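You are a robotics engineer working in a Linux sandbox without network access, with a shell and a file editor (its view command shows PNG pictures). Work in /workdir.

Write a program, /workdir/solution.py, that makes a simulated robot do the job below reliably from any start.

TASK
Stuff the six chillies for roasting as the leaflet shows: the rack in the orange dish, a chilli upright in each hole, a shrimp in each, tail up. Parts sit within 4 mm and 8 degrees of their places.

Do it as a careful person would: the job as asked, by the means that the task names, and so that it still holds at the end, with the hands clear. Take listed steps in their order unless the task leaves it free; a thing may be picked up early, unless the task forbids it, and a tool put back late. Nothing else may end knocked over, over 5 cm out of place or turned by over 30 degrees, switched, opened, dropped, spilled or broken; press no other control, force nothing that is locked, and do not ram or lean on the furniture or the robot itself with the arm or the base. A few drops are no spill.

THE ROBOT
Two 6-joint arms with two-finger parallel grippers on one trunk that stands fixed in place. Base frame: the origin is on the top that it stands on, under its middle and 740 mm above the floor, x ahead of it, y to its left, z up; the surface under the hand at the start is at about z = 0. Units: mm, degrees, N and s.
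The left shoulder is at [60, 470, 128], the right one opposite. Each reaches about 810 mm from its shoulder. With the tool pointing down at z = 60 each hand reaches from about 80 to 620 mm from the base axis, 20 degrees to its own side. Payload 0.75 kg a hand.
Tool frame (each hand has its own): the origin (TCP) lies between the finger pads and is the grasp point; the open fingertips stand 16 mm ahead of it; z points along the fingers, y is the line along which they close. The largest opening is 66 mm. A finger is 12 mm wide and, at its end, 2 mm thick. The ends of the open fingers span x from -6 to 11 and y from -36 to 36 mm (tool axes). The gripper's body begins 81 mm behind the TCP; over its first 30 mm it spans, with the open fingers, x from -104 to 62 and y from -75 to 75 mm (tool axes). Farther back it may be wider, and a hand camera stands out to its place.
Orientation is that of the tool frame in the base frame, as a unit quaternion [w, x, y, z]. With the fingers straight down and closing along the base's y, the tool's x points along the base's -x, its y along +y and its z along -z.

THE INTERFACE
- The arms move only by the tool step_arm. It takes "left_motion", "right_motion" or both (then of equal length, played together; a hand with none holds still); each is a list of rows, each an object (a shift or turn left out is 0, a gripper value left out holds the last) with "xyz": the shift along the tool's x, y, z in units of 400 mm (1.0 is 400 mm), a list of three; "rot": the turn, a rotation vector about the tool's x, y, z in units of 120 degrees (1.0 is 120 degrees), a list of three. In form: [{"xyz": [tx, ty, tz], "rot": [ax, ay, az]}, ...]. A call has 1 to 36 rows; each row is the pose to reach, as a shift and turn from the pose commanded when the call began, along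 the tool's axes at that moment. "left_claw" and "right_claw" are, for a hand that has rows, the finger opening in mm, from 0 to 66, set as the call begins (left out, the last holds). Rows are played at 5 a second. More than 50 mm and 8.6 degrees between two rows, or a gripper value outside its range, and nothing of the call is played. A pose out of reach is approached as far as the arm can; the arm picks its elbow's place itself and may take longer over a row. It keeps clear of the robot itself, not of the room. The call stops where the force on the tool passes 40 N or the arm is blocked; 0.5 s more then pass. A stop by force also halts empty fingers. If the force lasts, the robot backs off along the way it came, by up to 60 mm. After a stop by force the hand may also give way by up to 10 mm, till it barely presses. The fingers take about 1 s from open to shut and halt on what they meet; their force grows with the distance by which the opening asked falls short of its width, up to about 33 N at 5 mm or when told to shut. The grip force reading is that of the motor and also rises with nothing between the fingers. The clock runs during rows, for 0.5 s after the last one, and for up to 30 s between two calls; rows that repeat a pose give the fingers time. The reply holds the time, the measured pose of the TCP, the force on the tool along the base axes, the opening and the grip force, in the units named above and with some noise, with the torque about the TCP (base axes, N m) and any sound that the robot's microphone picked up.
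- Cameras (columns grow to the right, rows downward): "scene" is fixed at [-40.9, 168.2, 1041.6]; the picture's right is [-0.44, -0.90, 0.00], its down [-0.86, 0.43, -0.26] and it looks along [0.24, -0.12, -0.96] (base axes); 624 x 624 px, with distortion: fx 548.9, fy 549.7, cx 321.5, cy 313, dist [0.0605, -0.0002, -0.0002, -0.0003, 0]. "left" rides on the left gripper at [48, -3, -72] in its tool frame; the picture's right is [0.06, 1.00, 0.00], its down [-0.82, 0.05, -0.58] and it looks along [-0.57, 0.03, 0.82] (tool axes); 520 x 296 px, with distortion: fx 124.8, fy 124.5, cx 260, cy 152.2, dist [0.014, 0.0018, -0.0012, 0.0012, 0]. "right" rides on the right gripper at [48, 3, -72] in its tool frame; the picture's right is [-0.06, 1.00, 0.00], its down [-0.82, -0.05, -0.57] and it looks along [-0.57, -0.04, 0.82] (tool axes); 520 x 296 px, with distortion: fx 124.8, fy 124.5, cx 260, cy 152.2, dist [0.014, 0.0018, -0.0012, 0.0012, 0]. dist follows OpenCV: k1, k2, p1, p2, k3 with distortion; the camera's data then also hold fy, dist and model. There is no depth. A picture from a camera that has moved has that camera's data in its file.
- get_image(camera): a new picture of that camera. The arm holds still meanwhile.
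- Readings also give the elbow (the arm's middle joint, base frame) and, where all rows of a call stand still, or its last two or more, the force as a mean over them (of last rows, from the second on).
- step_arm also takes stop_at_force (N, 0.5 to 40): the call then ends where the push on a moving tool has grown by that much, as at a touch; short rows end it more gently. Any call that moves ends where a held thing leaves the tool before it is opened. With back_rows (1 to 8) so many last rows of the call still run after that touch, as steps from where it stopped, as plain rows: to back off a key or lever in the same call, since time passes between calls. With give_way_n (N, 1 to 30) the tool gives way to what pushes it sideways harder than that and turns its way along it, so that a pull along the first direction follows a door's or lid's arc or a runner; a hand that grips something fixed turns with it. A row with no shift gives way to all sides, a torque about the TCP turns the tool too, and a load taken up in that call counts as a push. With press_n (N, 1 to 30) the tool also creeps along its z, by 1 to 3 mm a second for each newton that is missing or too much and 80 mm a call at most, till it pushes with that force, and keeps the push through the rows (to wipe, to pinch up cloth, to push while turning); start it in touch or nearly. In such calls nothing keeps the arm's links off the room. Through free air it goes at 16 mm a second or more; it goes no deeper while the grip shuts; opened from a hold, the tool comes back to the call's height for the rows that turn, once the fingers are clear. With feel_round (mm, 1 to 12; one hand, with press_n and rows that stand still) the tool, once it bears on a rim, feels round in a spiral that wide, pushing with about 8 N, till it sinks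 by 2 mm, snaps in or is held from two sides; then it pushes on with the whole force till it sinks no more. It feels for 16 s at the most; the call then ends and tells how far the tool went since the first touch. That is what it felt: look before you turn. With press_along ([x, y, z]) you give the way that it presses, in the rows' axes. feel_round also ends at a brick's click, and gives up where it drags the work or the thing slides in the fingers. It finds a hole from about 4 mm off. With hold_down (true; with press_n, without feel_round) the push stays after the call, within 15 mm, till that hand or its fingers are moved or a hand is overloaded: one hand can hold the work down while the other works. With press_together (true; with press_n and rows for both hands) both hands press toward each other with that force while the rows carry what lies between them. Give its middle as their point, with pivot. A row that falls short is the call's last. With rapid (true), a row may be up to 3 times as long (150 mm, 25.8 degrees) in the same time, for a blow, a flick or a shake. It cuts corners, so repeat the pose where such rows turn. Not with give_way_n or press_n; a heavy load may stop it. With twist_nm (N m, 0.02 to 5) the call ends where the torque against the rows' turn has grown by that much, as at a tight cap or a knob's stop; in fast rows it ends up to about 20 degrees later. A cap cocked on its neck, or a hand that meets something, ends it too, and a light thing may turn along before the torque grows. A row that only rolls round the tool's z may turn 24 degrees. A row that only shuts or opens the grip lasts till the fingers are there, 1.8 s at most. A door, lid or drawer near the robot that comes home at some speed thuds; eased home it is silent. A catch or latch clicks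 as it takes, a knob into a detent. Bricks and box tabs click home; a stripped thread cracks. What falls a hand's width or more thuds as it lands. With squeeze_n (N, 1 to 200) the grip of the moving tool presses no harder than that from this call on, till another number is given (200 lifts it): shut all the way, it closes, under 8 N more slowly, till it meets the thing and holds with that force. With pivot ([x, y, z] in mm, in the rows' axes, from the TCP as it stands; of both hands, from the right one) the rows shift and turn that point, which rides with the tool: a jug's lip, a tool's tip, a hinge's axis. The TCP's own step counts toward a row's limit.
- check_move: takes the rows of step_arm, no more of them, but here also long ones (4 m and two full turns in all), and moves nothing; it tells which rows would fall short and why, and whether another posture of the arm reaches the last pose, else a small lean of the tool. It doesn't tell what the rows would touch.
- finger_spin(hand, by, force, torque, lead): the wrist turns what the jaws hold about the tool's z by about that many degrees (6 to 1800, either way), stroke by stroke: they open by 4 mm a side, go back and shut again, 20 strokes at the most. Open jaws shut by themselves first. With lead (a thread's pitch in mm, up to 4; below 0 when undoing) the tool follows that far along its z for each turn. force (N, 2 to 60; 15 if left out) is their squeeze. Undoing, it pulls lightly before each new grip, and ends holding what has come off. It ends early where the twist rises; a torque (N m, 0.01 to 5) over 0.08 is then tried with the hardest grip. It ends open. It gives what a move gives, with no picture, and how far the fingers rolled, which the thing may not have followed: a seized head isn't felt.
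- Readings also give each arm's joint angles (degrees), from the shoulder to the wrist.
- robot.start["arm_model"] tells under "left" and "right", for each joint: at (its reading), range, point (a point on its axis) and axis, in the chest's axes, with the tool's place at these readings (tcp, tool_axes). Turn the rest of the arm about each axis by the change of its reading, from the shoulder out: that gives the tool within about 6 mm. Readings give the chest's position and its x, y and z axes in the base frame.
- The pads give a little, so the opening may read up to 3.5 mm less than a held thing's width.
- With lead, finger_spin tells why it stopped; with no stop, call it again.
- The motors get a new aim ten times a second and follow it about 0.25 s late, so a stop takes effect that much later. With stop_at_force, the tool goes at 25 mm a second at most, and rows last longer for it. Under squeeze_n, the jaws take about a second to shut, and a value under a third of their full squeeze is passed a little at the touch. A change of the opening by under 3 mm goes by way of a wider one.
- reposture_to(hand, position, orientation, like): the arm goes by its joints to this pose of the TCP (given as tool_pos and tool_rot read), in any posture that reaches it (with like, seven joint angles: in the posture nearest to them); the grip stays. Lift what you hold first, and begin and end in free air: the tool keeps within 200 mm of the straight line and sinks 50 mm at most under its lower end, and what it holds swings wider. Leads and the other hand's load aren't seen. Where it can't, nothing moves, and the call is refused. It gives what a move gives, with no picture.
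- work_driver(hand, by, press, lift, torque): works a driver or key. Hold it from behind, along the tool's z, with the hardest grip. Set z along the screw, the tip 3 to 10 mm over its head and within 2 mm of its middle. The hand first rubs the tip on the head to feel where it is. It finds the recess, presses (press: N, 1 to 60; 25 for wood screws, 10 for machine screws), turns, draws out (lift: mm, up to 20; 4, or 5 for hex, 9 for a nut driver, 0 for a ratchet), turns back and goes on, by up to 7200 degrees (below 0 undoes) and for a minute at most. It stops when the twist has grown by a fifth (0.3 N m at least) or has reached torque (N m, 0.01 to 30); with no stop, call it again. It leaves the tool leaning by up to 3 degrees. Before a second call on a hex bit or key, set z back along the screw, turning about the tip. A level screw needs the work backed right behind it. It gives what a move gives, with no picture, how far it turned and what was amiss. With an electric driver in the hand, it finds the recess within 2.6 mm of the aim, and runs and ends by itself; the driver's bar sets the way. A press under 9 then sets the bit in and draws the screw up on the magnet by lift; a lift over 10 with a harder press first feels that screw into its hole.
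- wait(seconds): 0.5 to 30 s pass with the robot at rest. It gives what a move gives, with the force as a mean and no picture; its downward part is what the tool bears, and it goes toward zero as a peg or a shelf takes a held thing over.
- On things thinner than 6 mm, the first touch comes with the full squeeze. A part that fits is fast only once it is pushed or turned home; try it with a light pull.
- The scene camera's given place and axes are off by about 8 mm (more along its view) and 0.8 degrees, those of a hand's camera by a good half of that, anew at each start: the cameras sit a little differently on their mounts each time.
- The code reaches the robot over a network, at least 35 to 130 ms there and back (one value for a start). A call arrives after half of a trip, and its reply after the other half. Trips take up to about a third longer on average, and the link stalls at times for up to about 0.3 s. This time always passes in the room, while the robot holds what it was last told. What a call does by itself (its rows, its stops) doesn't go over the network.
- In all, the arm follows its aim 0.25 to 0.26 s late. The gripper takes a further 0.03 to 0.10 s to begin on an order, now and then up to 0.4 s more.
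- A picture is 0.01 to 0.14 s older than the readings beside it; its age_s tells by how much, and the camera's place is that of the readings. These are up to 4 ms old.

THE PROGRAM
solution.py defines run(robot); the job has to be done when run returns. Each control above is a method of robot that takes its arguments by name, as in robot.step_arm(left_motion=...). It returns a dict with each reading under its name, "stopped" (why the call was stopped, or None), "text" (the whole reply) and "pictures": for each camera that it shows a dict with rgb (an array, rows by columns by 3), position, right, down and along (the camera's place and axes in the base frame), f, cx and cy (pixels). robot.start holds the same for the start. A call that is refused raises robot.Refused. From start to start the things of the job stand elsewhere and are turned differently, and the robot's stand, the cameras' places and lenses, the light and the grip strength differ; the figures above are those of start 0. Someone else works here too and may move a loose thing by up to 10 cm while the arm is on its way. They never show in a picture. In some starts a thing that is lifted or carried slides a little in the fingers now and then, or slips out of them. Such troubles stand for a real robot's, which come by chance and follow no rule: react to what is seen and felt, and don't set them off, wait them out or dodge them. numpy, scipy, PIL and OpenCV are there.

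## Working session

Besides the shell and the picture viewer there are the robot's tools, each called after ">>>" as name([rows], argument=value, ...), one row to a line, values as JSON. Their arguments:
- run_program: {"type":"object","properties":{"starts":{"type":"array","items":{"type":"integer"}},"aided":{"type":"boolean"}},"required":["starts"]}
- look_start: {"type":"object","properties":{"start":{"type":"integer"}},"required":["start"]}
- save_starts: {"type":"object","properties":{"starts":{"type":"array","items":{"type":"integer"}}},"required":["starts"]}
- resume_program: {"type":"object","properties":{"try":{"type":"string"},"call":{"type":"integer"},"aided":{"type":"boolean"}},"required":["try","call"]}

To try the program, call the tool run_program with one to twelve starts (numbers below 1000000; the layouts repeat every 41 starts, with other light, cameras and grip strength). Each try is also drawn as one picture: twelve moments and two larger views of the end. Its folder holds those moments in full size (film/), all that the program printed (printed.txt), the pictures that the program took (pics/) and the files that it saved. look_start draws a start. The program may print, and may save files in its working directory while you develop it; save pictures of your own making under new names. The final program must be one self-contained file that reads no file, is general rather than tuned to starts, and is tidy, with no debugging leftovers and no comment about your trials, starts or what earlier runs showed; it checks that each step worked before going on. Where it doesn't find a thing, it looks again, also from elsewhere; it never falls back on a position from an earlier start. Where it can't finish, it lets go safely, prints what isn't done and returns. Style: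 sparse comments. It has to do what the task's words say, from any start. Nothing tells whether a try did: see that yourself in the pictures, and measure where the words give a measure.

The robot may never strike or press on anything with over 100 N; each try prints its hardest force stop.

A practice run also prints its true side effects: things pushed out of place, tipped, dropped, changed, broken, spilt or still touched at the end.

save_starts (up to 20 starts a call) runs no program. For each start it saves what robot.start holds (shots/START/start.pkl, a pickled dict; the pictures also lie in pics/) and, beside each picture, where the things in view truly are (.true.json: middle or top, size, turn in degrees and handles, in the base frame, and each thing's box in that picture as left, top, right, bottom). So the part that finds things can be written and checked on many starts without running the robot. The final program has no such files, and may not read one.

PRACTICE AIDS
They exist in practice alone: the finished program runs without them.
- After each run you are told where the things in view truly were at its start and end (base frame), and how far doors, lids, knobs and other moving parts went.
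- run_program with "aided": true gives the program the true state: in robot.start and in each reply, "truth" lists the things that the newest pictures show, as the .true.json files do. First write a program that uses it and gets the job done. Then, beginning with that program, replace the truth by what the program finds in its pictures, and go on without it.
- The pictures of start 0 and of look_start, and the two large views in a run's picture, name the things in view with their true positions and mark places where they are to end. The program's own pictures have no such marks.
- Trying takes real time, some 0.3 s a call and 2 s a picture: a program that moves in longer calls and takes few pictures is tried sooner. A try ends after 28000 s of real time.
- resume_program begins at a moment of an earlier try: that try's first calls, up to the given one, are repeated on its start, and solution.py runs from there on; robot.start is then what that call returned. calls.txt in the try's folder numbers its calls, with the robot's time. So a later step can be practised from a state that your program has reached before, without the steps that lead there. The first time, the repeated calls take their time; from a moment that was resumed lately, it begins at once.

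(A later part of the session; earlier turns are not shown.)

```bash
cd /workdir; cat src/kin.py src/arm.py src/room.py
```

```text
from functools import cached_property

import cv2
import numpy as np
from scipy import ndimage
from scipy.spatial.distance import cdist
from scipy.spatial.transform import Rotation

UP = np.array([0.0, 0.0, 1.0])


# ---------------------------------------------------------------- geometry

def unit(v):
    v = np.asarray(v, float)
    return v / np.linalg.norm(v, axis=-1, keepdims=True)


def rot(vec_deg):
    return cv2.Rodrigues(np.radians(np.asarray(vec_deg, float)))[0]


def rotvec(R):
    return Rotation.from_matrix(R).as_rotvec(degrees=True)


def pose(R=None, p=(0, 0, 0)):
    T = np.eye(4)
    if R is not None:
        T[:3, :3] = R
    T[:3, 3] = p
    return T


def inv(T):
    return pose(T[:3, :3].T, -T[:3, :3].T @ T[:3, 3])


def apply(T, pts):
    return np.asarray(pts, float) @ T[:3, :3].T + T[:3, 3]


def shifted(T, d):
    return pose(T[:3, :3], T[:3, 3] + d)


def heading(deg):
    return np.array([np.cos(np.radians(deg)), np.sin(np.radians(deg)), 0.0])


def bearing(v):
    return float(np.degrees(np.arctan2(v[1], v[0])))


def wrap(deg, period=360.0):
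    return (deg + period / 2) % period - period / 2


def angle(a, b):
    return float(np.degrees(np.arccos(np.clip(unit(a) @ unit(b), -1, 1))))


def flat_pose(x, y, yaw, z=0.0):
    return pose(rot([0, 0, yaw]), [x, y, z])


def tool_axes(head, lean):
    """Fingers down, the tool's x along `head`, the fingers swung toward it by `lean`."""
    return rot([0, 0, head]) @ rot([0, -lean, 0]) @ np.diag([1.0, -1.0, -1.0])


def blend(A, B, s):
    turn = rotvec(A[:3, :3].T @ B[:3, :3])
    return pose(A[:3, :3] @ rot(turn * s), A[:3, 3] + (B[:3, 3] - A[:3, 3]) * s)


def gap(A, B):
    return np.linalg.norm(A[:3, 3] - B[:3, 3]), np.linalg.norm(rotvec(A[:3, :3].T @ B[:3, :3]))


# -------------------------------------------------------------- kinematics

UPPER, FORE, HAND, KINK = 305.9, 300.0, 199.7, 11.31
LIMITS = np.array([[-175, 175], [-104, 70], [2, 178], [-175, 175], [-105, 126], [-175, 175]], float)
FLANGE = np.array([[0, 0, 1], [0, 1, 0], [-1, 0, 0]], float)


class Chain:
    def __init__(self, side):
        s = 1.0 if side == "left" else -1.0
        self.shoulder = np.array([60.0, 470.0 * s, 128.0])
        self.signs = np.array([-s, 1, 1, -s, 1, -s])

    def frames(self, q):
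        a = np.asarray(q, float) * self.signs
        R1 = rot([0, 0, a[0]])
        elbow = self.shoulder + R1 @ rot([0, a[1] + KINK, 0]) @ [0, 0, UPPER]
        R3 = R1 @ rot([0, a[1] + a[2] - 90, 0])
        wrist = elbow + R3[:, 0] * FORE
        R6 = R3 @ rot([a[3], 0, 0]) @ rot([0, a[4], 0]) @ rot([a[5], 0, 0])
        return elbow, wrist, pose(R6 @ FLANGE, wrist + R6[:, 0] * HAND)

    def forward(self, q):
        return self.frames(q)[2]

    def axes(self, q):
        """Each joint's axis and a point on it."""
        a = np.asarray(q, float) * self.signs
        elbow, wrist, T = self.frames(q)
        R1 = rot([0, 0, a[0]])
        R4 = R1 @ rot([0, a[1] + a[2] - 90, 0]) @ rot([a[3], 0, 0])
        ways = np.array([UP, R1[:, 1], R1[:, 1], R4[:, 0], R4[:, 1], T[:3, 2]]) * self.signs[:, None]
        return ways, np.array([self.shoulder, self.shoulder, elbow, wrist, wrist, wrist])

    def weight(self, q):
        """The torque of the arm's own weight on each joint, in N m."""
        ways, points = self.axes(q)
        elbow, wrist, T = self.frames(q)
        places = np.array([(self.shoulder + elbow) / 2, (elbow + wrist) / 2, wrist, apply(T, [-10, 0, -115])])
        carried = np.array([0.8, 0.35, 0.45, 0.75]) * (np.arange(6)[:, None] <= [1, 2, 2, 5])
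        lever = np.einsum("jm,jmk->jk", carried, places[None] - points[:, None])
        return (lever[:, 0] * ways[:, 1] - lever[:, 1] * ways[:, 0]) * 0.0098

    def nearest(self, T, q):
        """The joint angles near q that give this pose."""
        q = np.array(q, float)
        for _ in range(3):
            ways, points = self.axes(q)
            now = self.forward(q)
            J = np.vstack([np.radians(np.cross(ways, now[:3, 3] - points)).T, 3 * ways.T])
            miss = np.r_[T[:3, 3] - now[:3, 3], 3 * rotvec(T[:3, :3] @ now[:3, :3].T)]
            q += np.linalg.solve(J.T @ J + 0.01 * np.eye(6), J.T @ miss)
        return q

    def solve(self, T):
        w = T[:3, 3] - T[:3, 2] * HAND - self.shoulder
        d = np.linalg.norm(w)
        if not 120 < d < UPPER + FORE - 8:
            return None
        bend = np.degrees(np.arccos((d * d - UPPER ** 2 - FORE ** 2) / (2 * UPPER * FORE)))
        inner = np.degrees(np.arccos((d * d + UPPER ** 2 - FORE ** 2) / (2 * d * UPPER)))
        a = [bearing(w), np.degrees(np.arccos(w[2] / d)) - inner - KINK, bend + KINK]
        M = (rot([0, 0, a[0]]) @ rot([0, a[1] + a[2] - 90, 0])).T @ T[:3, :3] @ FLANGE.T
        wrist = np.degrees([np.arctan2(M[1, 0], -M[2, 0]), np.arccos(np.clip(M[0, 0], -1, 1)), np.arctan2(M[0, 1], M[0, 2])])
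        return np.r_[a, wrist] * self.signs if wrist[1] > 8 else None


# -------------------------------------------------------------------- arms

ROW_MM, ROW_DEG = 42.0, 7.5


class Lag:
    """How far each joint rests from its command: sag and friction, learnt on the way."""

    def __init__(self):
        self.gain = np.array([[0, 0, 0.15, 0], [0, -0.13, 0.25, 0.08], [0, -0.13, 0.22, 0.07],
                              [0, -0.7, 0.15, 0], [0, -0.5, 0.18, 0], [0, 0, 0.22, 0]], float)
        spread = np.array([[0.2, 0, 0.08, 0], [0.3, 0.05, 0.15, 0.03], [0.3, 0.05, 0.15, 0.03],
                           [0.3, 0.4, 0.08, 0], [0.3, 0.4, 0.08, 0], [0.3, 0, 0.1, 0]])
        self.cov = np.array([np.diag(s ** 2) for s in spread])

    @staticmethod
    def terms(load, way):
        return np.stack([np.ones(6), load, way, way * np.abs(load)], 1)

    def predict(self, load, way):
        return (self.terms(load, way) * self.gain).sum(1)

    def learn(self, load, way, seen, moved):
        f = self.terms(load, way)
        self.cov[:, 0, 0] += 0.04 ** 2
        stuck = (seen - self.predict(load, way)) * way > 0
        for j in np.flatnonzero(moved | stuck):
            k = self.cov[j] @ f[j] / (f[j] @ self.cov[j] @ f[j] + 0.15 ** 2)
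            self.gain[j] += k * np.clip(seen[j] - f[j] @ self.gain[j], -0.8, 0.8)
            self.cov[j] -= np.outer(k, f[j] @ self.cov[j])


MOUNTS = {"left": pose(rot([-28.08, -26.41, 83.61]), [47.5, -2.85, -71.05]),
          "right": pose(rot([-26.85, -28.52, 90.22]), [47.45, 2.75, -71.75])}

# What the readings don't know: joint zeros, the foot's place and tilt, flex, the camera's seat.
ZEROS, FOOT, TILT, FLEX, SEAT = slice(0, 6), slice(6, 9), slice(9, 11), slice(11, 15), slice(15, 21)
ERROR_SPREAD = np.array([1.5, 1, 1, 4, 1.5, 3.5, 3, 3, 1.2, 0.4, 0.4, 0.04, 0.06, 0.35, 0.35, 0.3, 0.3, 0.3, 3, 3, 6])


def twist(x):
    return pose(rot(x[:3]), x[3:6])


def turn_columns(C, ways, points):
    """The camera's motion, in its own axes, per degree of turn about these lines."""
    return np.vstack([(ways @ C[:3, :3]).T, np.radians(np.cross(ways, C[:3, 3] - points) @ C[:3, :3]).T])


def shift_columns(C):
    return np.vstack([np.zeros((3, 3)), C[:3, :3].T])


class Arm:
    """Joint angles are the motors' readings; poses are true ones, as far as `error` is known."""

    def __init__(self, robot, side):
        self.robot, self.side, self.chain = robot, side, Chain(side)
        self.error = np.zeros(21)
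        self.lag = Lag()
        self.take(robot.start)
        self.forget_command()
        self.held = None

    def take(self, reply):
        side = self.side
        self.reply = reply
        read = pose(Rotation.from_quat(np.roll(reply[side + "_tool_rot"], -1)).as_matrix(), reply[side + "_tool_pos"])
        self.q = self.chain.nearest(read, np.delete(reply[side + "_joint angles"], 2))
        self.opening = reply[side + "_opening"]

    def forget_command(self):
        self.way = np.zeros(6)
        self.command = self.chain.forward(self.q + self.lag.predict(self.chain.weight(self.q), self.way))

    def foot(self, error):
        R, ground = rot(np.r_[error[TILT], 0]), self.chain.shoulder * [1, 1, 0]
        return pose(R, ground + error[FOOT] - R @ ground)

    def bent(self, q, error):
        return q + error[ZEROS] + np.r_[0, error[FLEX], 0] * self.chain.weight(q)

    def tool(self, q, error=None):
        error = self.error if error is None else error
        return self.foot(error) @ self.chain.forward(self.bent(q, error))

    @property
    def T(self):
        return self.tool(self.q)

    @property
    def mount(self):
        return MOUNTS[self.side] @ twist(self.error[SEAT])

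    def camera(self, q, error):
        """The camera's pose, and how it moves with each entry of `error`."""
        C = self.tool(q, error) @ MOUNTS[self.side] @ twist(error[SEAT])
        F = self.foot(error)
        ways, points = self.chain.axes(self.bent(q, error))
        joints = turn_columns(C, ways @ F[:3, :3].T, apply(F, points))
        tilt = turn_columns(C, np.eye(3)[:2], self.chain.shoulder * [1, 1, 0])
        return C, np.hstack([joints, shift_columns(C), tilt, (joints * self.chain.weight(q))[:, 1:5], np.eye(6)])

    def solve(self, T, margin=6.0):
        """Readings that give this pose, with the wrist bent the usual way; None if there are none."""
        q = self.chain.solve(inv(self.foot(self.error)) @ T)
        if q is None:
            return None
        q = 2 * q - self.bent(q, self.error)
        return q if np.all(q > LIMITS[:, 0] + margin) and np.all(q < LIMITS[:, 1] - margin) else None

    def play(self, poses, **options):
        rows = []
        for P in poses:
            D = inv(self.command) @ P
            rows.append({"xyz": (D[:3, 3] / 400).tolist(), "rot": (rotvec(D[:3, :3]) / 120).tolist()})
        self.take(self.robot.step_arm(**{self.side + "_motion": rows}, **options))
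        self.command = poses[-1]
        if self.reply["stopped"]:
            self.forget_command()
        return not self.reply["stopped"]

    def follow(self, path, free=True, rest=1, **options):
        """Go through these joint angles, leading each joint by its lag. False if the arm was stopped."""
        begin, last, way = self.q, self.q, self.way
        before, poses = self.chain.nearest(self.command, self.q), []
        for q in path:
            going = np.abs(q - last) > 0.06
            way, last = np.where(going, np.sign(q - last), way), np.where(going, q, last)
            aim = q + self.lag.predict(self.chain.weight(q), way)
            if len(path) == 1 and np.abs(q - begin).max() < 2:
                onward = np.where(way == self.way, before + 1.2 * (q - begin), aim)
                aim = np.where(going, onward, before)
            poses += self.rows_between(before, aim, poses[-1] if poses else self.command)
            before = aim
        poses += poses[-1:] * rest
        for i in range(0, len(poses), 36):
            if not self.play(poses[i:i + 36], **options):
                return False
        self.way = way
        if free:
            self.lag.learn(self.chain.weight(self.q), way, before - self.q, (self.q - begin) * way > 0.1)
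        return True

    def rows_between(self, a, b, start):
        n = max(1, int(np.ceil(np.abs(b - a).max() / 9)))
        while True:
            poses = [self.chain.forward(a + (b - a) * (i + 1) / n) for i in range(n)]
            worst = np.max([np.divide(gap(A, B), (ROW_MM, ROW_DEG)) for A, B in zip([start] + poses, poses)])
            if worst <= 1:
                return poses
            n = max(n + 1, int(n * worst))

    def line(self, T, step=15.0, start=None):
        """Joint angles along a straight line to T; None if a part of it is out of reach."""
        start = self.T if start is None else start
        mm, deg = gap(start, T)
        n = int(max(1, np.ceil(mm / step), np.ceil(deg / 6)))
        path = [self.solve(blend(start, T, (i + 1) / n), 1.0) for i in range(n)]
        return None if any(q is None for q in path) else path

    def settle(self, T, within=1.5, point=(0, 0, 0), tries=3):
        """Close in on a pose, judged at a point of the tool. Small misses are made up by the outer joints, which stick least."""
        def miss():
            now = self.T
            return np.r_[apply(T, point) - apply(now, point), rotvec(T[:3, :3] @ now[:3, :3].T)]

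        for _ in range(tries):
            mm, deg = np.linalg.norm(miss().reshape(2, 3), axis=1)
            if mm < within and deg < 1.5:
                break
            ways, points = self.chain.axes(self.q)
            J = np.vstack([np.radians(np.cross(ways, apply(self.T, point) - points)).T, ways.T])
            J = J * ([1, 1, 1, 1, 1, 1] if mm > 4 or deg > 1.5 else [0, 0, 1, 1, 1, 1])
            if not self.follow([self.q + np.linalg.solve(J.T @ J + 0.05 * np.eye(6), J.T @ miss())]):
                break
        return miss()[:3]

    def grip(self, opening, squeeze=None, rows=4):
        options = {} if squeeze is None else {"squeeze_n": squeeze}
        self.play([self.command] * rows, **{self.side + "_claw": opening}, **options)
        return self.opening


# --------------------------------------------------------------- clearance

def finger_points(opening):
    back = np.array([0, 6, 12, 19, 26, 34, 42, 52, 62, 74, 86, 97.0])
    lo, hi = -0.7 - 0.37 * back, 9.5 + 0.2 * back
    inner, outer = 0.1 * back, 1.5 + 0.41 * back
    ring = [np.c_[lo + (hi - lo) * u, opening / 2 + y, 16 - back] for u in (0, 0.5, 1) for y in (inner, outer)]
    one = np.vstack(ring)
    return np.vstack([one, one * [1, -1, 1]])


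HAND_BALLS = np.array(
    [[x, y, -97, 17] for x in (-20, 12) for y in (-50, -25, 0, 25, 50)]
    + [[x, y, z, 15] for x, z in ((-92, -108), (-72, -100), (-80, -122), (-48, -112)) for y in (-10, 10)]
    + [[48, 0, -72, 17], [40, 0, -92, 15], [0, 0, -130, 38], [0, 0, -165, 35], [0, 0, -200, 42]], float)


FINGERS = len(finger_points(0))


def hand_balls(opening):
    return np.vstack([np.c_[finger_points(opening), np.zeros(FINGERS)], HAND_BALLS])


def arm_balls(arm, q, balls):
    elbow, wrist, T = arm.chain.frames(q + arm.error[ZEROS])
    F = arm.foot(arm.error)
    T = F @ T
    fore = wrist + (elbow - wrist) * np.linspace(0.15, 1, 6)[:, None]
    return np.vstack([np.c_[apply(T, balls[:, :3]), balls[:, 3]], np.c_[fore, np.full(6, 42.0)]])


def shaded(eye, pts, balls, both_ways=False):
    """Which points have one of these balls between them and the eye."""
    rays, spots = unit(pts - eye), balls[:, :3] - eye
    along = rays @ spots.T
    hit = (spots * spots).sum(1) - along ** 2 < np.maximum(balls[:, 3], 0) ** 2
    return (hit & (both_ways | (along < np.linalg.norm(pts - eye, axis=1)[:, None]))).any(axis=1)


def placed(T, balls, margin=0.0):
    return np.c_[apply(T, balls[:, :3]), balls[:, 3] + margin]


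class Room:
    """Boxes and balls that stand in the way of a hand or of a line of sight."""

    def __init__(self):
        self.boxes, self.balls = [], np.zeros((0, 4))

    def box(self, T, low, high):
        low, high = np.asarray(low, float), np.asarray(high, float)
        self.boxes.append((inv(T), (low + high) / 2, (high - low) / 2))

    def add(self, balls):
        self.balls = np.vstack([self.balls, balls])

    def gaps(self, balls):
        pts = balls[:, :3]
        d = pts[:, 2].copy()
        for Ti, middle, half in self.boxes:
            e = np.abs(apply(Ti, pts) - middle) - half
            d = np.minimum(d, np.linalg.norm(np.maximum(e, 0), axis=1) + np.minimum(e.max(axis=1), 0))
        if len(self.balls):
            d = np.minimum(d, (cdist(pts, self.balls[:, :3]) - self.balls[:, 3]).min(axis=1))
        return d - balls[:, 3]

    def hides(self, eye, pts):
        hidden = shaded(eye, pts, self.balls + [0, 0, 0, 2])
        for Ti, middle, half in self.boxes:
            start = apply(Ti, eye) - middle
            ray = apply(Ti, pts) - middle - start + 1e-9
            a, b = (-half - start) / ray, (half - start) / ray
            enter, leave = np.minimum(a, b).max(axis=1), np.maximum(a, b).min(axis=1)
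            hidden |= (enter < leave) & (enter > 0) & (enter < 1)
        return hidden
```

```bash
cd /workdir; cat src/vision.py src/shapes.py
```

```text
# ---------------------------------------------------------------- pictures

def sample(image, px):
    flat = np.asarray(px, np.float32).reshape(-1, 2)
    grid = np.zeros((len(flat) // 512 + 1, 512, 2), np.float32)
    grid.reshape(-1, 2)[:len(flat)] = flat
    out = cv2.remap(image, grid, None, cv2.INTER_LINEAR, borderMode=cv2.BORDER_REPLICATE)
    return out.reshape((-1,) + image.shape[2:])[:len(flat)].reshape(np.shape(px)[:-1] + image.shape[2:])


def ramp(value, low, high):
    return np.clip((value - low) / (high - low), 0, 1)


def structure(image):
    scale = 8 * (60 + image.mean(axis=2, keepdims=True))
    gx, gy = cv2.Sobel(image, -1, 1, 0) / scale, cv2.Sobel(image, -1, 0, 1) / scale
    return np.dstack([(gx * gx).sum(2), 2 * (gx * gy).sum(2), (gy * gy).sum(2)])


def find_edges(image, px, normal, reach):
    """Offset along each normal of the clearest edge nearby, and its contrast. In a grey image, only rises count."""
    s = np.arange(-reach - 1.5, reach + 1.51, 0.5)
    side = normal[:, ::-1] * [1, -1]
    line = px[:, None] + s[None, :, None] * normal[:, None]
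    profile = sum(sample(image, line + k * side[:, None]) for k in (-1, 0, 1)) / 3
    step = profile[:, 4:] - profile[:, :-4]
    if image.ndim == 2:
        g = np.maximum(step, 0)
    else:
        g = np.linalg.norm(step, axis=2) / (60 + profile.mean(axis=(1, 2)))[:, None]
    s = s[3:-3]
    before, here, after = g[:, :-2], g[:, 1:-1], g[:, 2:]
    score = np.sqrt(here) * ((here >= before) & (here > after)) * np.exp(-0.5 * (s / reach) ** 2)
    rows, k = np.arange(len(px)), score.argmax(axis=1)
    a, b, c = before[rows, k], here[rows, k], after[rows, k]
    offset = s[k] + 0.25 * np.clip((c - a) / np.maximum(2 * b - a - c, 1e-6), -1, 1)
    return offset, b * (score[rows, k] > 0)


def best_of_draws(score, cov, rounds=6, draws=300):
    """Cross-entropy search for the highest score, round zero."""
    rng = np.random.default_rng(0)
    values, vectors = np.linalg.eigh(cov)
    root = vectors * np.sqrt(np.maximum(values, 0))
    mean, spread = np.zeros(len(cov)), np.eye(len(cov))
    for k in range(rounds):
        Z = mean + rng.standard_normal((draws * (1 if k else 3), len(cov))) @ np.linalg.cholesky(spread).T
        Z[0] = mean
        elite = Z[np.argsort(0.15 * (Z * Z).sum(1) - score(Z @ root.T))[:draws // 12]]
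        mean, spread = elite.mean(0), 1.2 * np.cov(elite.T) + 0.002 * np.eye(len(cov))
    return root @ elite[0]


def untwisted(pts, twists):
    """Camera-frame points as they are seen after each of these camera motions."""
    return (pts[None] - twists[:, None, 3:]) @ Rotation.from_rotvec(twists[:, :3], degrees=True).as_matrix()


class View:
    """A picture from a hand's camera, whose pose is C."""

    def __init__(self, arm, pic):
        self.arm, self.opening = arm, arm.opening
        self.rgb = np.asarray(pic["rgb"], np.float32)
        self.soft = cv2.GaussianBlur(self.rgb, (0, 0), 0.6)
        self.size = np.array(self.rgb.shape[1::-1])
        self.focal = np.array([pic["f"], pic.get("fy", pic["f"])], float)
        self.centre = np.array([pic["cx"], pic["cy"]], float)
        self.dist = np.asarray(pic.get("dist", np.zeros(5)), float)
        axes = Rotation.from_matrix(np.array([pic["right"], pic["down"], pic["along"]], float).T).as_matrix()
        self.q = arm.chain.nearest(pose(axes, pic["position"]) @ inv(MOUNTS[arm.side]), arm.q)
        self.C = arm.camera(self.q, arm.error)[0]
        self.mask_fingers()

    def project(self, pts):
        z = np.maximum(pts[..., 2], 0.3 * np.hypot(pts[..., 0], pts[..., 1]) + 1e-6)
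        x, y = pts[..., 0] / z, pts[..., 1] / z
        k1, k2, p1, p2, k3 = self.dist
        r2 = x * x + y * y
        k = 1 + r2 * (k1 + r2 * (k2 + r2 * k3))
        u = x * k + 2 * p1 * x * y + p2 * (r2 + 2 * x * x)
        v = y * k + p1 * (r2 + 2 * y * y) + 2 * p2 * x * y
        return np.stack([u, v], -1) * self.focal + self.centre

    def pixels(self, pts):
        return self.project(apply(inv(self.C), pts))

    def clear(self, px, margin=3):
        inside = np.all((px >= margin) & (px <= self.size - 1 - margin), axis=-1)
        return inside & (sample(self.fingers, px) < 0.5)

    def mask_fingers(self):
        mask, to_camera = np.zeros(self.rgb.shape[:2], np.float32), inv(self.arm.mount)
        for s in (1, -1):
            corners = np.array([[-22.8, 6.1, -44], [-0.7, 0, 16], [9.5, 0, 16], [19.5, 22, -34]])
            back, b, a, d = self.project(apply(to_camera, (corners + [0, self.opening / 2, 0]) * [1, s, 1]))
            outline = [b, a, d, d + [s * 400, 0], [d[0] + s * 400, 400], b + 3 * (back - b)]
            cv2.fillPoly(mask, [np.round(outline).astype(np.int32)], 1)
        mask[255:] = 1
        self.fingers = cv2.dilate(mask, np.ones((5, 5)))

    def trace(self, edges, to_camera):
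        """Edge points in the camera's frame, their pixels, and the edges' normals in the picture."""
        pts = apply(to_camera, edges[:, 0])
        px = self.project(pts)
        along = unit(self.project(pts + 0.5 * edges[:, 1] @ to_camera[:3, :3].T) - px + 1e-9)
        return pts, px, along[:, ::-1] * [1, -1]

    def slopes(self, pts, normal):
        """Pixels along each normal per unit of the camera's motion."""
        n = normal * self.focal / pts[:, 2:]
        a = np.c_[n, -(n * pts[:, :2]).sum(1) / pts[:, 2]]
        return np.c_[np.radians(np.cross(a, pts)), -a]

    @cached_property
    def gradients(self):
        return structure(cv2.GaussianBlur(self.rgb, (0, 0), 1.2)) * (1 - self.fingers[..., None])

    def edge_strength(self, px, normal):
        terms = np.stack([normal[..., 0] ** 2, normal[..., 0] * normal[..., 1], normal[..., 1] ** 2], -1)
        strength = np.sqrt(np.maximum((sample(self.gradients, px) * terms).sum(-1), 0))
        return np.minimum(strength / 0.07, 1) * np.all((px >= 0) & (px < self.size), axis=-1)

    @cached_property
    def colours(self):
        """Redness, yellowness and brightness, as logarithms, against those of the wooden top."""
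        r, g, b = np.log(self.soft + 8).transpose(2, 0, 1)
        tones = np.dstack([r - g, g - b, g])
        some = tones[::3, ::3][self.fingers[::3, ::3] == 0]
        wood = some[(np.abs(some[:, 0] - 0.35) < 0.2) & (some[:, 1] > 0.42) & (some[:, 1] < 1.0) & (some[:, 2] > 4)]
        return tones - (np.median(wood, axis=0) if len(wood) > 100 else np.float32([0.34, 0.55, 4.9]))

    @cached_property
    def glow(self):
        return 0.04 * np.sqrt(self.soft[..., 0] + self.soft[..., 1])

    @cached_property
    def redness(self):
        return 0.3 * np.tanh((self.colours[..., 0] - 0.6 * self.colours[..., 1]) / 0.4)

    @cached_property
    def likeness(self):
        red, yellow, light = self.colours.transpose(2, 0, 1)
        pale = ramp(-yellow, 0.14, 0.3) * ramp(-red, 0.07, 0.15) * ramp(light, -0.9, -0.6)
        return {"orange": ramp(red, 0.2, 0.45), "pale": pale, "white": pale * ramp(light, 0.1, 0.3),
                "green": ramp(-red, 0.25, 0.4) * ramp(yellow, 0.0, 0.3),
                "yellow": ramp(yellow, 0.15, 0.4) * ramp(-np.abs(red), -0.32, -0.22),
                "red": ramp(red, 0.08, 0.22),
                "flesh": ramp(-np.abs(red + 0.11), -0.15, -0.08) * ramp(-np.abs(yellow + 0.24), -0.19, -0.12),
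                "brown": ramp(-yellow, 0.03, 0.13) * ramp(-light, 0.02, 0.16) * ramp(-np.abs(red - 0.05), -0.22, -0.12)}

    def scan(self, stencils, edges, z, cell, turns, low, high, apart):
        """Slide and turn colour stencils and an outline over a level plane. Gives (score, x, y, yaw), best first."""
        xs, ys = np.arange(low[0], high[0], cell), np.arange(low[1], high[1], cell)
        pts = apply(inv(self.C), np.dstack([*np.meshgrid(xs, ys), np.full((len(ys), len(xs)), z)]))
        px, distance = self.project(pts), np.linalg.norm(pts, axis=2)
        seen = self.clear(px, 1) & (pts[..., 2] > 0.35 * distance) & (self.C[2, 3] - z > 0.45 * distance)
        if seen.sum() < 50:
            return []
        rows, columns = ndimage.find_objects(seen.astype(int))[0]
        xs, ys, px, seen = xs[columns], ys[rows], px[rows, columns], seen[rows, columns]
        xx, xy, yy = structure(sample(self.soft, px)).transpose(2, 0, 1)
        size = np.hypot(xx - yy, xy) + 1e-9
        weight = np.minimum(np.sqrt(size) / 0.06, 1) / size * seen
        lines = [cv2.GaussianBlur(part * weight, (0, 0), 0.8) for part in (xx - yy, xy)]
        colours = [sample(self.likeness[colour], px) * seen for colour in stencils]
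        n = len(next(iter(stencils.values())))
        scores = []
        for yaw in turns:
            turn = cv2.getRotationMatrix2D((n // 2, n // 2), -yaw, 1)
            kernels = [cv2.warpAffine(stencil, turn, (n, n)) for stencil in stencils.values()] + [*np.zeros((2, n, n), np.float32)]
            turned = edges @ rot([0, 0, yaw]).T
            j, i = (np.round(turned[:, 0, :2] / cell).astype(int) + n // 2).T
            c, s = turned[:, 1, :2].T
            np.add.at(kernels[-2], (i, j), (s * s - c * c) / len(edges))
            np.add.at(kernels[-1], (i, j), -2 * s * c / len(edges))
            parts = [cv2.filter2D(m, -1, k, borderType=cv2.BORDER_CONSTANT) for m, k in zip(colours + lines, kernels)]
            scores.append(np.sqrt(np.maximum(sum(parts[:-2]), 0) * np.maximum(sum(parts[-2:]), 0)))
        best, yaws = np.max(scores, axis=0), np.asarray(turns)[np.argmax(scores, axis=0)]
        peaks = np.argwhere((best == ndimage.maximum_filter(best, int(apart / cell))) & (best > 0.1))
        return sorted(((float(best[i, j]), xs[j], ys[i], float(yaws[i, j])) for i, j in peaks), reverse=True)


def stencil_grid(radius, cell):
    v = np.arange(-int(radius / cell), int(radius / cell) + 1) * cell
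    return np.meshgrid(v, v)


def balanced(inside, outside, weight=1.0):
    return (weight * (inside / inside.sum() - outside / outside.sum())).astype(np.float32)


def segment(a, b, spacing=6.0):
    a, b = np.asarray(a, float), np.asarray(b, float)
    n = max(2, int(np.linalg.norm(b - a) / spacing))
    pts = a + (b - a) * ((np.arange(n) + 0.5) / n)[:, None]
    return np.stack([pts, np.tile(unit(b - a), (n, 1))], 1)


def circle(centre, radius, n=18):
    a = 2 * np.pi * (np.arange(n) + 0.5) / n
    c, s = np.cos(a), np.sin(a)
    return np.stack([np.asarray(centre, float) + radius * np.c_[c, s, 0 * a], np.c_[-s, c, 0 * a]], 1)


def rectangle(half_x, half_y, z, corner, skip=0.0, spacing=6.0):
    """Anticlockwise, without the corners and without the middles of the short sides."""
    x, y = half_x - corner, half_y - corner
    half = np.vstack([segment([half_x, -y, z], [half_x, -skip, z], spacing), segment([half_x, skip, z], [half_x, y, z], spacing),
                      segment([x, half_y, z], [-x, half_y, z], spacing)])
    return np.vstack([half, half * [-1, -1, 1]])


def finger_edges(opening):
    tip, heel, back, outer = np.array([[9.5, 0, 16], [-0.7, 0, 16], [-22.8, 6.1, -44], [17.4, 17.8, -24]]) + [0, opening / 2, 0]
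    one = np.vstack([segment(tip, heel, 1.7)[1:-1], segment(heel, back, 2.7)[1:-1], segment(outer, tip, 2.3)[1:-1]])
    return np.vstack([one, one * [[1, -1, 1], [-1, 1, -1]]])


# ------------------------------------------------------------------ shapes

LENGTH, MOUTH, BORE = 72.0, 16.0, 13.7


class Shape:
    """Rings strung along a line in the x-z plane; `radii` lie in that plane and `widths` across it."""

    def __init__(self, x, z, radii, widths, bore=None):
        self.centres, self.radii, self.bore = np.c_[x, 0 * x, z], radii, bore
        self.stretch = np.c_[np.ones(len(x)), widths / radii, np.ones(len(x))]
        step = np.gradient(self.centres, axis=0)
        self.along, self.slope = unit(step), np.gradient(np.maximum(radii, widths)) / np.linalg.norm(step, axis=1)
        self.balls = np.c_[self.centres, np.maximum(radii, widths)][1:-1:3]
        if bore:
            self.balls = np.vstack([self.balls[:-1], np.c_[self.ring(-1, 8, radii[-1] - 3)[:, 0] - [0, 0, 4], np.full(8, 4.5)]])

    def flanks(self, eye):
        """Where lines of sight graze the body: points and outward normals."""
        d = (eye - self.centres) / self.stretch
        ahead = (d * self.along).sum(1)
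        across = d - ahead[:, None] * self.along + 1e-9
        c = (self.radii + self.slope * ahead) / np.linalg.norm(across, axis=1)
        u, s = unit(across), np.sqrt(np.maximum(1 - c * c, 0))
        out = []
        for side in (1, -1):
            radial = c[:, None] * u + side * s[:, None] * np.cross(self.along, u)
            normal = unit((radial - self.slope[:, None] * self.along) / self.stretch)
            out.append(np.stack([self.centres + self.radii[:, None] * radial * self.stretch, normal], 1)[s > 0.3])
        return np.vstack(out)

    def ring(self, k, n, radius=None):
        a = 2 * np.pi * (np.arange(n) + 0.5) / n
        radial = np.cos(a)[:, None] * np.cross([0, 1, 0], self.along[k]) + np.sin(a)[:, None] * [0, 1, 0]
        return np.stack([self.centres[k] + (radius or self.radii[k]) * radial * self.stretch[k], unit(radial / self.stretch[k])], 1)

    def end(self, k, n, eye):
        """The part of an end's rim that lies on the outline."""
        ring, out = self.ring(k, n), self.along[k] * (1 if k else -1)
        sight = unit(eye - ring[:, 0])
        side, facing = ((ring[:, 1] - self.slope[k] * self.along[k]) * sight).sum(1), sight @ out
        normal = unit(np.abs(facing)[:, None] * ring[:, 1] + np.abs(side)[:, None] * out + 1e-9)
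        return np.stack([ring[:, 0], normal], 1)[side * facing < 0]

    def outline(self, eye):
        """Edges as points and directions, and which of them lie inside a bright rim."""
        open_end = self.bore and unit(eye - self.centres[-1])[2] > 0.25
        surface = np.vstack([self.flanks(eye), self.end(0, 8, eye), self.end(-1, 28 if self.bore else 6, eye)])
        edges = np.stack([surface[:, 0], unit(np.cross(eye - surface[:, 0], surface[:, 1]))], 1)
        if not self.bore:
            edges = edges[~shaded(eye, edges[:, 0], np.c_[self.centres, self.radii - 1.5], both_ways=True)]
        elif open_end:
            edges = np.vstack([edges[edges[:, 0, 2] < LENGTH - 1], circle(self.centres[-1], self.bore, 30) * [[1], [-1]]])
        return edges, (edges[:, 0, 2] > LENGTH - 1) & bool(open_end)


def chilli_shape(radii=(1.1, 3.1, 6.4, 9.3, 12.2, 14.9, 16.9, MOUTH), bore=BORE, start=1.0):
    z = np.linspace(start, LENGTH, 22)
    radii = np.interp(z, (0, 3.5, 10, 20, 30, 45, 60, LENGTH), radii)
    return Shape(0 * z, z, radii, radii, bore)


def shrimp_shape(radii=(6, 7.9, 8.6, 8.6, 8.2, 7, 5.7, 3.9, 3.2, 2), widths=(4.2, 5.3, 6), line=(36.0, 24.3, 90.0, 93.1, 0.9)):
    straight, bend, sweep, length, start = line
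    s = np.linspace(start, length, 33)
    a = np.clip((s - straight) / bend, 0, np.radians(sweep))
    rest = s - straight - a * bend
    x, z = bend * (1 - np.cos(a)) + rest * np.sin(a), straight + bend * np.sin(a) + rest * np.cos(a)
    knots, s = (0, 5, 14, 25, 37, 50, 62, 73, 82, 94), np.linspace(0, 94, 33)
    return Shape(x, z, np.interp(s, knots, radii), np.interp(s, knots, [*radii[:7], *widths]))


def fit(outline, guess, pivot, spread, sights, search=True):
    """Lay an outline on pictures, turning and shifting it about the frame `pivot` within `spread`.

    `sights` pairs each view with a test for hidden points. Gives the pose, the edges in sight and the share met."""
    spread, local, z = np.asarray(spread, float), inv(pivot) @ guess, np.zeros(6)

    def traces(z):
        T = pivot @ twist(z * spread) @ local
        for view, hidden in sights:
            edges, rim = outline(apply(inv(T), view.C[:3, 3]))
            pts, px, normal = view.trace(edges, inv(view.C) @ T)
            ok = view.clear(px, 2) & (pts[:, 2] > 0.4 * np.linalg.norm(pts, axis=1)) & ~hidden(view.C[:3, 3], apply(T, edges[:, 0]))
            if ok.any():
                yield view, edges[ok], rim[ok], pts[ok], px[ok], normal[ok]

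    if search:
        seen = list(traces(z))

        def score(Z):
            turns = Rotation.from_rotvec(Z[:, :3] * spread[:3], degrees=True).as_matrix().transpose(0, 2, 1)
            total = np.zeros(len(Z))
            for view, edges, *_, normal in seen:
                moved = apply(local, edges[:, 0]) @ turns + (Z[:, 3:] * spread[3:])[:, None]
                total += view.edge_strength(view.pixels(apply(pivot, moved)), normal).sum(1)
            return total / 2

        z = best_of_draws(score, 1.3 * np.eye(6), rounds=5, draws=200)
    for reach in (3, 3, 2, 2, 1.5):
        H, g, met = np.eye(6), -z, []
        centre = apply(pivot, z[3:] * spread[3:])
        for view, _, rim, pts, px, normal in traces(z):
            offset, contrast = np.where(rim, find_edges(view.glow, px, normal, reach), find_edges(view.soft, px, normal, reach))
            moves = np.c_[turn_columns(view.C, pivot[:3, :3].T, centre), shift_columns(view.C) @ pivot[:3, :3]]
            J = -view.slopes(pts, normal) @ moves * spread
            weight = (contrast > 0.07) / (1 + (4 * offset / reach) ** 2)
            H, g = H + J.T @ (J * weight[:, None]), g + J.T @ (weight * offset)
            met += list((contrast > 0.07) & (np.abs(offset) < 0.9))
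        z = z + np.linalg.solve(H, g)
    return pivot @ twist(z * spread) @ local, len(met), float(np.mean(met)) if met else 0.0
```

```bash
cd /workdir; cat src/world.py src/food.py src/plan.py
```

```text
# ------------------------------------------------------------------- world

DECK, BOARD = 42.1, 8.0
HOLES = np.array([[x, y, DECK] for y in (29.0, -29.0) for x in (-57.0, 0.0, 57.0)])
HANDLE = np.vstack([segment([103, -30.3, 26], [113, -30.3, 26], 4), segment([114.4, -28, 26], [114.4, 28, 26]),
                    segment([113, 30.3, 26], [103, 30.3, 26], 4)])
EDGES = {"dish": np.vstack([rectangle(99.4, 67.6, 26.5, 12, skip=34), HANDLE, HANDLE * [-1, -1, 1], rectangle(98.6, 66.3, 3.7, 12, skip=40)]),
         "rack": np.vstack([rectangle(93, 58.1, DECK, 4, skip=27)] + [circle(hole, 15.35) for hole in HOLES]),
         "chilli board": rectangle(125, 120, BOARD, 10, spacing=8),
         "shrimp board": rectangle(125, 120.1, BOARD, 12, spacing=8),
         "leaflet": np.vstack([segment([-205, 0, 0], [205, 0, 0], 12), segment([210, 2, 6], [210, 45, 124], 10),
                               segment([-210, 45, 124], [-210, 2, 6], 10)])}
SILHOUETTES = ("dish", "chilli board")
SPOTS = {name: slice(42 + 3 * k, 45 + 3 * k) for k, name in enumerate(EDGES)}
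ARMS = {"left": slice(0, 21), "right": slice(21, 42)}
JITTER = slice(-6, None)


def flat_stencils(name, cell):
    x, y = stencil_grid({"dish": 140, "rack": 140, "leaflet": 240}.get(name, 195), cell)
    half = {"dish": (99, 67), "rack": (93, 58)}.get(name, (125, 120))
    out = np.maximum(np.abs(x) - half[0], np.abs(y) - half[1])
    inside, outside = (out < 0) & (out > -24), (out > 2) & (out < 22)
    if name == "leaflet":
        band = np.abs(y) < 16
        return {"pale": balanced(band & (y > 0) & (np.abs(x) < 210), band & ((y < 0) | (np.abs(x) > 216)))}
    if name == "rack":
        return {"pale": balanced(out < 0, outside)}
    if name == "shrimp board":
        strips = (np.abs(np.abs(x) - 131) < 9) & (np.abs(y) < 110)
        return {"white": balanced(inside, outside, 0.75), "green": balanced(strips, (np.abs(out - 6) < 9) & ~strips, 0.35)}
    return {"orange" if name == "dish" else "brown": balanced(inside, outside)}


def flat_guesses(view, name, lift=0.0, cell=4.0):
    z = EDGES[name][0, 0, 2]
    top = EDGES[name][np.abs(EDGES[name][:, 0, 2] - z) < 3]
    turns = range(-120, -59, 3) if name == "leaflet" else range(0, 180, 5)
    return view.scan(flat_stencils(name, cell), top, z + lift, cell, turns, (0, -660), (680, 660), 60)


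def sides_met(edges, met):
    """In how many of the four directions edges were met; two that only face each other count as one."""
    ways = np.round(np.arctan2(edges[met, 1, 1], edges[met, 1, 0]) / (np.pi / 2)).astype(int) % 4
    seen = np.bincount(ways, minlength=4) >= 5
    return int(seen.sum()) if seen[::2].any() and seen[1::2].any() else int(seen.any())


class World:
    """One Kalman filter over the errors of both arms and the places of dish, rack and boards."""

    def __init__(self, arms):
        self.arms = arms
        self.P = np.diag(np.r_[ERROR_SPREAD, ERROR_SPREAD, np.ones(3 * len(EDGES) + 6)] ** 2)
        self.x = np.zeros(len(self.P))
        self.height = dict.fromkeys(EDGES, 0.0)
        self.known = set()

    def spot(self, name, x=None):
        return flat_pose(*(self.x if x is None else x)[SPOTS[name]], self.height[name])

    def keep(self, x, P):
        self.x, self.P = x, P
        for arm in self.arms:
            arm.error = x[ARMS[arm.side]].copy()

    def loosen(self, name, mm, deg):
        self.P[SPOTS[name], SPOTS[name]] += np.diag([mm, mm, deg]) ** 2

    def camera(self, view, x):
        C, own = view.arm.camera(view.q, x[ARMS[view.arm.side]])
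        J = np.zeros((6, len(x)))
        J[:, ARMS[view.arm.side]], J[:, JITTER] = own, np.eye(6)
        return C @ twist(x[JITTER]), J

    def relative(self, name, C, J, x):
        """How the camera moves against a thing, for each entry of the state."""
        J = J.copy()
        J[:, SPOTS[name]] = -np.c_[shift_columns(C)[:, :2], turn_columns(C, UP[None], self.spot(name, x)[:3, 3])]
        return J

    @staticmethod
    def solve(x0, P, x, J, miss, weight):
        """One step of the iterated update."""
        H = J.T @ (J * weight[:, None])
        after = np.linalg.solve(np.eye(len(x)) + P @ H, P)
        return x0 + after @ (J.T @ (weight * miss) + H @ (x - x0)), (after + after.T) / 2

    def seat_camera(self, view):
        """Find how the camera sits on the hand, from the outline of the fingers."""
        arm, edges = view.arm, finger_edges(view.opening)
        seat = np.arange(len(self.x))[ARMS[arm.side]][SEAT]
        x, P = self.x.copy(), self.P
        grey = view.soft.mean(axis=2)
        if P[seat[-1], seat[-1]] > 4:
            bright = cv2.GaussianBlur(np.sqrt(np.minimum(view.soft.max(axis=2), 140)), (0, 0), 1.5)
            pts, _, normal = view.trace(edges, inv(arm.mount))

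            def score(twists):
                px = view.project(untwisted(pts, twists))
                return (sample(bright, px - 2 * normal) - sample(bright, px + 2 * normal)).sum(1)

            x[seat] += best_of_draws(score, 1.5 * P[np.ix_(seat, seat)], draws=200)
        for reach in (4, 3, 2, 2):
            pts, px, normal = view.trace(edges, inv(MOUNTS[arm.side] @ twist(x[seat])))
            offset, contrast = find_edges(grey, px, -normal, reach)
            J = np.zeros((len(px), len(x)))
            J[:, seat] = view.slopes(pts, -normal)
            x, P = self.solve(self.x, self.P, x, J, offset, (contrast > 14) / (1 + (4 * offset / reach) ** 2) / 0.6 ** 2)
        found = np.mean((contrast > 14) & (np.abs(offset) < 0.6)) > 0.6
        if found:
            self.keep(x, P)
            view.C = arm.camera(view.q, arm.error)[0]
            view.mask_fingers()
        return found

    def in_sight(self, view, name, C, x, cover):
        T, edges = self.spot(name, x), EDGES[name]
        pts, px, _ = view.trace(edges, inv(C) @ T)
        distance = np.linalg.norm(pts, axis=1)
        ok = view.clear(px, 4) & (pts[:, 2] > 0.4 * distance) & (C[2, 3] - T[2, 3] - edges[:, 0, 2] > 0.3 * distance)
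        if name in SILHOUETTES:
            outside = ((apply(inv(T), C[:3, 3]) - edges[:, 0]) * np.cross(edges[:, 1], UP)).sum(1) > 10
            ok &= outside == (edges[:, 0, 2] < 5)
        if ok.any():
            ok[ok] = ~cover(name).hides(C[:3, 3], apply(T, edges[ok, 0]))
        return edges[ok]

    def match(self, view, names, x0, P0, cover):
        """The state that lays these things' edges on the picture, and for each the edges in sight and which were met."""
        x, P = x0.copy(), P0
        C, J = self.camera(view, x)
        parts = {name: self.in_sight(view, name, C, x, cover) for name in names}
        parts = {name: edges for name, edges in parts.items() if len(edges) >= 12}
        if not parts:
            return x, P, {}
        traces = {name: view.trace(edges, inv(C) @ self.spot(name, x)) for name, edges in parts.items()}
        links = {name: self.relative(name, C, J, x) for name in parts}
        rows = np.vstack([view.slopes(traces[name][0], traces[name][2]) @ links[name] for name in parts])
        doubt = np.sqrt(np.percentile(((rows @ P) * rows).sum(1), 80))
        if doubt > 1.5:
            values, vectors = np.linalg.eigh(P)
            root = vectors * np.sqrt(np.maximum(values, 0))
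            basis = root @ np.linalg.svd(rows @ root, full_matrices=False)[2][:9].T

            def score(Z):
                return sum(view.edge_strength(view.project(untwisted(pts[::2], Z @ (links[name] @ basis).T)), normal[::2]).sum(1)
                           for name, (pts, _, normal) in traces.items())

            x = x + basis @ best_of_draws(score, 1.3 * np.eye(9))
        for reach in (4, 4, 3, 2, 2):
            C, J = self.camera(view, x)
            rows, misses, weights, tally = [], [], [], {}
            for name, edges in parts.items():
                pts, px, normal = view.trace(edges, inv(C) @ self.spot(name, x))
                offset, contrast = find_edges(view.redness if name == "dish" else view.soft, px, normal, reach)
                clear = view.clear(px)
                good = clear & (contrast > 0.07)
                rows.append(view.slopes(pts, normal) @ self.relative(name, C, J, x))
                misses.append(offset)
                weights.append(good / (1 + (4 * offset / reach) ** 2))
                tally[name] = edges[clear], (good & (np.abs(offset) < 0.8))[clear]
            x, P = self.solve(x0, P0, x, np.vstack(rows), np.concatenate(misses), np.concatenate(weights))
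        return x, P, tally

    def prior(self):
        x, P = self.x.copy(), self.P.copy()
        x[JITTER], P[JITTER], P[:, JITTER] = 0, 0, 0
        P[JITTER, JITTER] = np.diag([0.05, 0.05, 0.05, 0.3, 0.3, 0.3]) ** 2
        return x, P

    def absorb(self, view, cover):
        """Learn from a picture. Gives the things that it shows to be where they were thought."""
        names = sorted(self.known)
        while True:
            x, P, tally = self.match(view, names, *self.prior(), cover)
            share = {name: (met.sum() + 2) / (len(met) + 4) for name, (_, met) in tally.items()}
            worst = min(share, key=share.get, default=None)
            if worst is None or share[worst] > 0.5:
                break
            names.remove(worst)
        if tally:
            own = ARMS[view.arm.side]
            P[own, own] += np.diag(np.r_[ERROR_SPREAD[:15] * 0.01, np.zeros(6)] ** 2)
            self.keep(x, P)
        view.C = self.camera(view, x)[0]
        return {name for name, (edges, met) in tally.items() if sides_met(edges, met) >= 2}

    def admit(self, view, name, guesses, cover):
        """Try these places for a thing and keep the one whose edges the picture bears out best."""
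        spot, best = SPOTS[name], None
        for guess in guesses:
            x, P = self.prior()
            x[spot], P[spot], P[:, spot] = guess, 0, 0
            C, J = self.camera(view, x)
            pts, _, normal = view.trace(EDGES[name], inv(C) @ self.spot(name, x))
            rows = view.slopes(pts, normal) @ self.relative(name, C, J, x)
            link = np.eye(len(x))
            link[spot] = -np.linalg.lstsq(rows[:, spot], rows, rcond=None)[0]
            link[spot, spot] = 0
            P = link @ P @ link.T
            P[spot, spot] += np.diag([5, 5, 3.0]) ** 2
            x, P, tally = self.match(view, [name], x, P, cover)
            if tally:
                edges, met = tally[name]
                merit = met.sum() * met.mean()
                if met.sum() >= 28 and met.mean() > 0.68 and sides_met(edges, met) >= 3 and (best is None or merit > best[0]):
                    best = (merit, x, P)
        if best is not None:
            self.keep(*best[1:])
            self.known.add(name)
            view.C = self.camera(view, self.x)[0]
        return best is not None

    def put_into(self, name, other, T):
        """Note that a thing now stands at T, in or on another."""
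        link = np.eye(len(self.x))
        link[SPOTS[name]] = link[SPOTS[other]]
        self.P = link @ self.P @ link.T
        self.x[SPOTS[name]], self.height[name] = (T[0, 3], T[1, 3], bearing(T[:3, 0])), T[2, 3]
        self.known.add(name)


# -------------------------------------------------------------------- food

FLOOR = 4.0
SEAT_IN_CHILLI = 33.5
NECK = DECK


class Food:
    """A kind of thing to be stood in the holes: its shape, how it lies and how it is gripped."""

    def __init__(self, name, shape, middle, rests, hold, width, opening):
        self.name, self.shape, self.middle, self.rests = name, shape, np.array(middle, float), rests
        self.hold, self.width, self.opening = hold, width, opening
        self.board = name + " board"

    def lying(self, x, y, yaw, rest, ground):
        turn, height = self.rests[rest]
        R = rot([0, 0, yaw]) @ rot(turn)
        return pose(R, [x, y, ground + height] - R @ self.middle)

    def centre(self, T):
        return apply(T, self.middle)

    def guesses(self, view, low, high, cell=2.0):
        """Where such things seem to lie, as (score, x, y, yaw, rest), best first."""
        found = []
        for rest in range(len(self.rests)):
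            T = self.lying(0, 0, 0, rest, 0)
            x, y = stencil_grid(56, cell)
            centres = apply(T, self.shape.centres)
            out = np.hypot(x[..., None] - centres[:, 0], y[..., None] - centres[:, 1]) - self.shape.radii
            tail, out = out.argmin(axis=2) > 25, out.min(axis=2)
            inside, outside = out < 0, (out > 2) & (out < 10)
            if self.shape.bore:
                stencils = {"yellow": balanced(inside, outside)}
            else:
                stencils = {"flesh": balanced(inside & ~tail, outside, 0.65), "red": balanced(inside & tail, inside & ~tail, 0.35)}
            edges = self.shape.outline(apply(inv(T), 400 * UP))[0] @ T[:3, :3].T + [T[:3, 3], [0, 0, 0]]
            hits = view.scan(stencils, edges, self.rests[rest][1] + 0.7 * BOARD, cell, range(0, 360, 10), low, high, 30)
            found += [(*hit, rest) for hit in hits]
        return sorted(found, reverse=True)


CHILLI = Food("chilli", chilli_shape(), (0, 0, 36), [([0, 81, 0], 13.0)], pose(None, [0, 0, 60]), (28, 37), 52)
SHRIMP = Food("shrimp", shrimp_shape(), (18, 0, 32), [([-92, 0, 0], 8.3), ([92, 0, 0], 8.3)], pose(rot([0, 6, 0]), [0, 0, 37]), (12, 20), 36)


# ---------------------------------------------------------------- planning

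def pad(depth):
    """The middle of the finger pads, this far from their tips, in the tool's frame."""
    return np.array([4.4 - 0.085 * depth, 0, 16 - depth])


def tool_at(axes, point, depth):
    return pose(axes, point - axes @ pad(depth))


def clearance(arm, room, q, balls):
    return room.gaps(arm_balls(arm, q, balls)).min()


def route_clearance(arm, room, route, balls):
    spheres = []
    for a, b in zip(route, route[1:]):
        n = int(np.ceil(np.abs(b - a) @ [9, 9, 8, 4, 4, 2] / 25))
        spheres += [arm_balls(arm, a + (b - a) * (i + 0.5) / n, balls) for i in range(n)]
    return room.gaps(np.vstack(spheres)).min() if spheres else np.inf


def find_route(arm, room, goal, balls):
    """Joint angles to pass on the way to `goal`; None if no way is clear."""
    start = arm.q
    need = min(15.0, clearance(arm, room, start, balls) - 2, clearance(arm, room, goal, balls) - 2)

    def raised(q, by):
        higher = arm.solve(shifted(arm.tool(q), by * UP), 2.0)
        return q if higher is None else higher

    routes = [[start, goal]]
    for by in (30, 70, 120):
        a, b = raised(start, by), raised(goal, by)
        routes += [[start, raised((start + goal) / 2, by), goal], [start, a, b, goal], [start, a, raised((a + b) / 2, by), b, goal]]
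    rng = np.random.default_rng(0)
    for _ in range(40):
        a, b = raised(start, rng.uniform(0, 90)), raised(goal, rng.uniform(0, 90))
        via = (a + b) / 2 + rng.normal([0, -15, 0, 0, 10, 0], [15, 12, 15, 20, 15, 20])
        routes.append([start, a, np.clip(via, [-170, -95, 25, -170, 20, -170], [170, 60, 150, 170, 120, 170]), b, goal])
    for route in routes:
        if route_clearance(arm, room, route, balls) >= need:
            return route[1:]
    return None


def strain(q):
    """Zero in easy postures, growing toward a straight wrist, a straight elbow and the joints' ends."""
    near = [35 - q[4], q[4] - 108, 45 - q[2], abs(q[3]) - 120, abs(q[5]) - 150]
    return float((np.maximum(near, 0) ** 2).sum() / 60)


def gaze(arm, room, balls, target, distance, head, toward=0.0, slant=0.0):
    """Joint angles that put `target` in the clear part of the picture, as near to the wish as the arm allows."""
    away = unit((target - arm.chain.shoulder) * [1, 1, 0])
    wish = np.tan(np.radians(slant)) * heading(toward) - UP
    options = [(2 * abs(out) + 2 * abs(1 - scale) + abs(turn) / 60, out, scale, turn)
               for out in (0, 0.2, -0.2, 0.4, -0.4, 0.7, 1.0) for scale in (1, 0.85, 1.15, 0.7, 1.4) for turn in (0, 30, -30, 60, -60, 180)]
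    for _, out, scale, turn in sorted(options):
        z = unit(wish + out * away)
        y = unit(np.cross(z, heading(head + turn)))
        R = np.c_[np.cross(y, z), y, z]
        q = arm.solve(pose(R, target - scale * distance * z - R @ [56, 0, -72]), 8.0)
        if q is not None and strain(q) < 3 and clearance(arm, room, q, balls) > 25:
            return q
    return None
```

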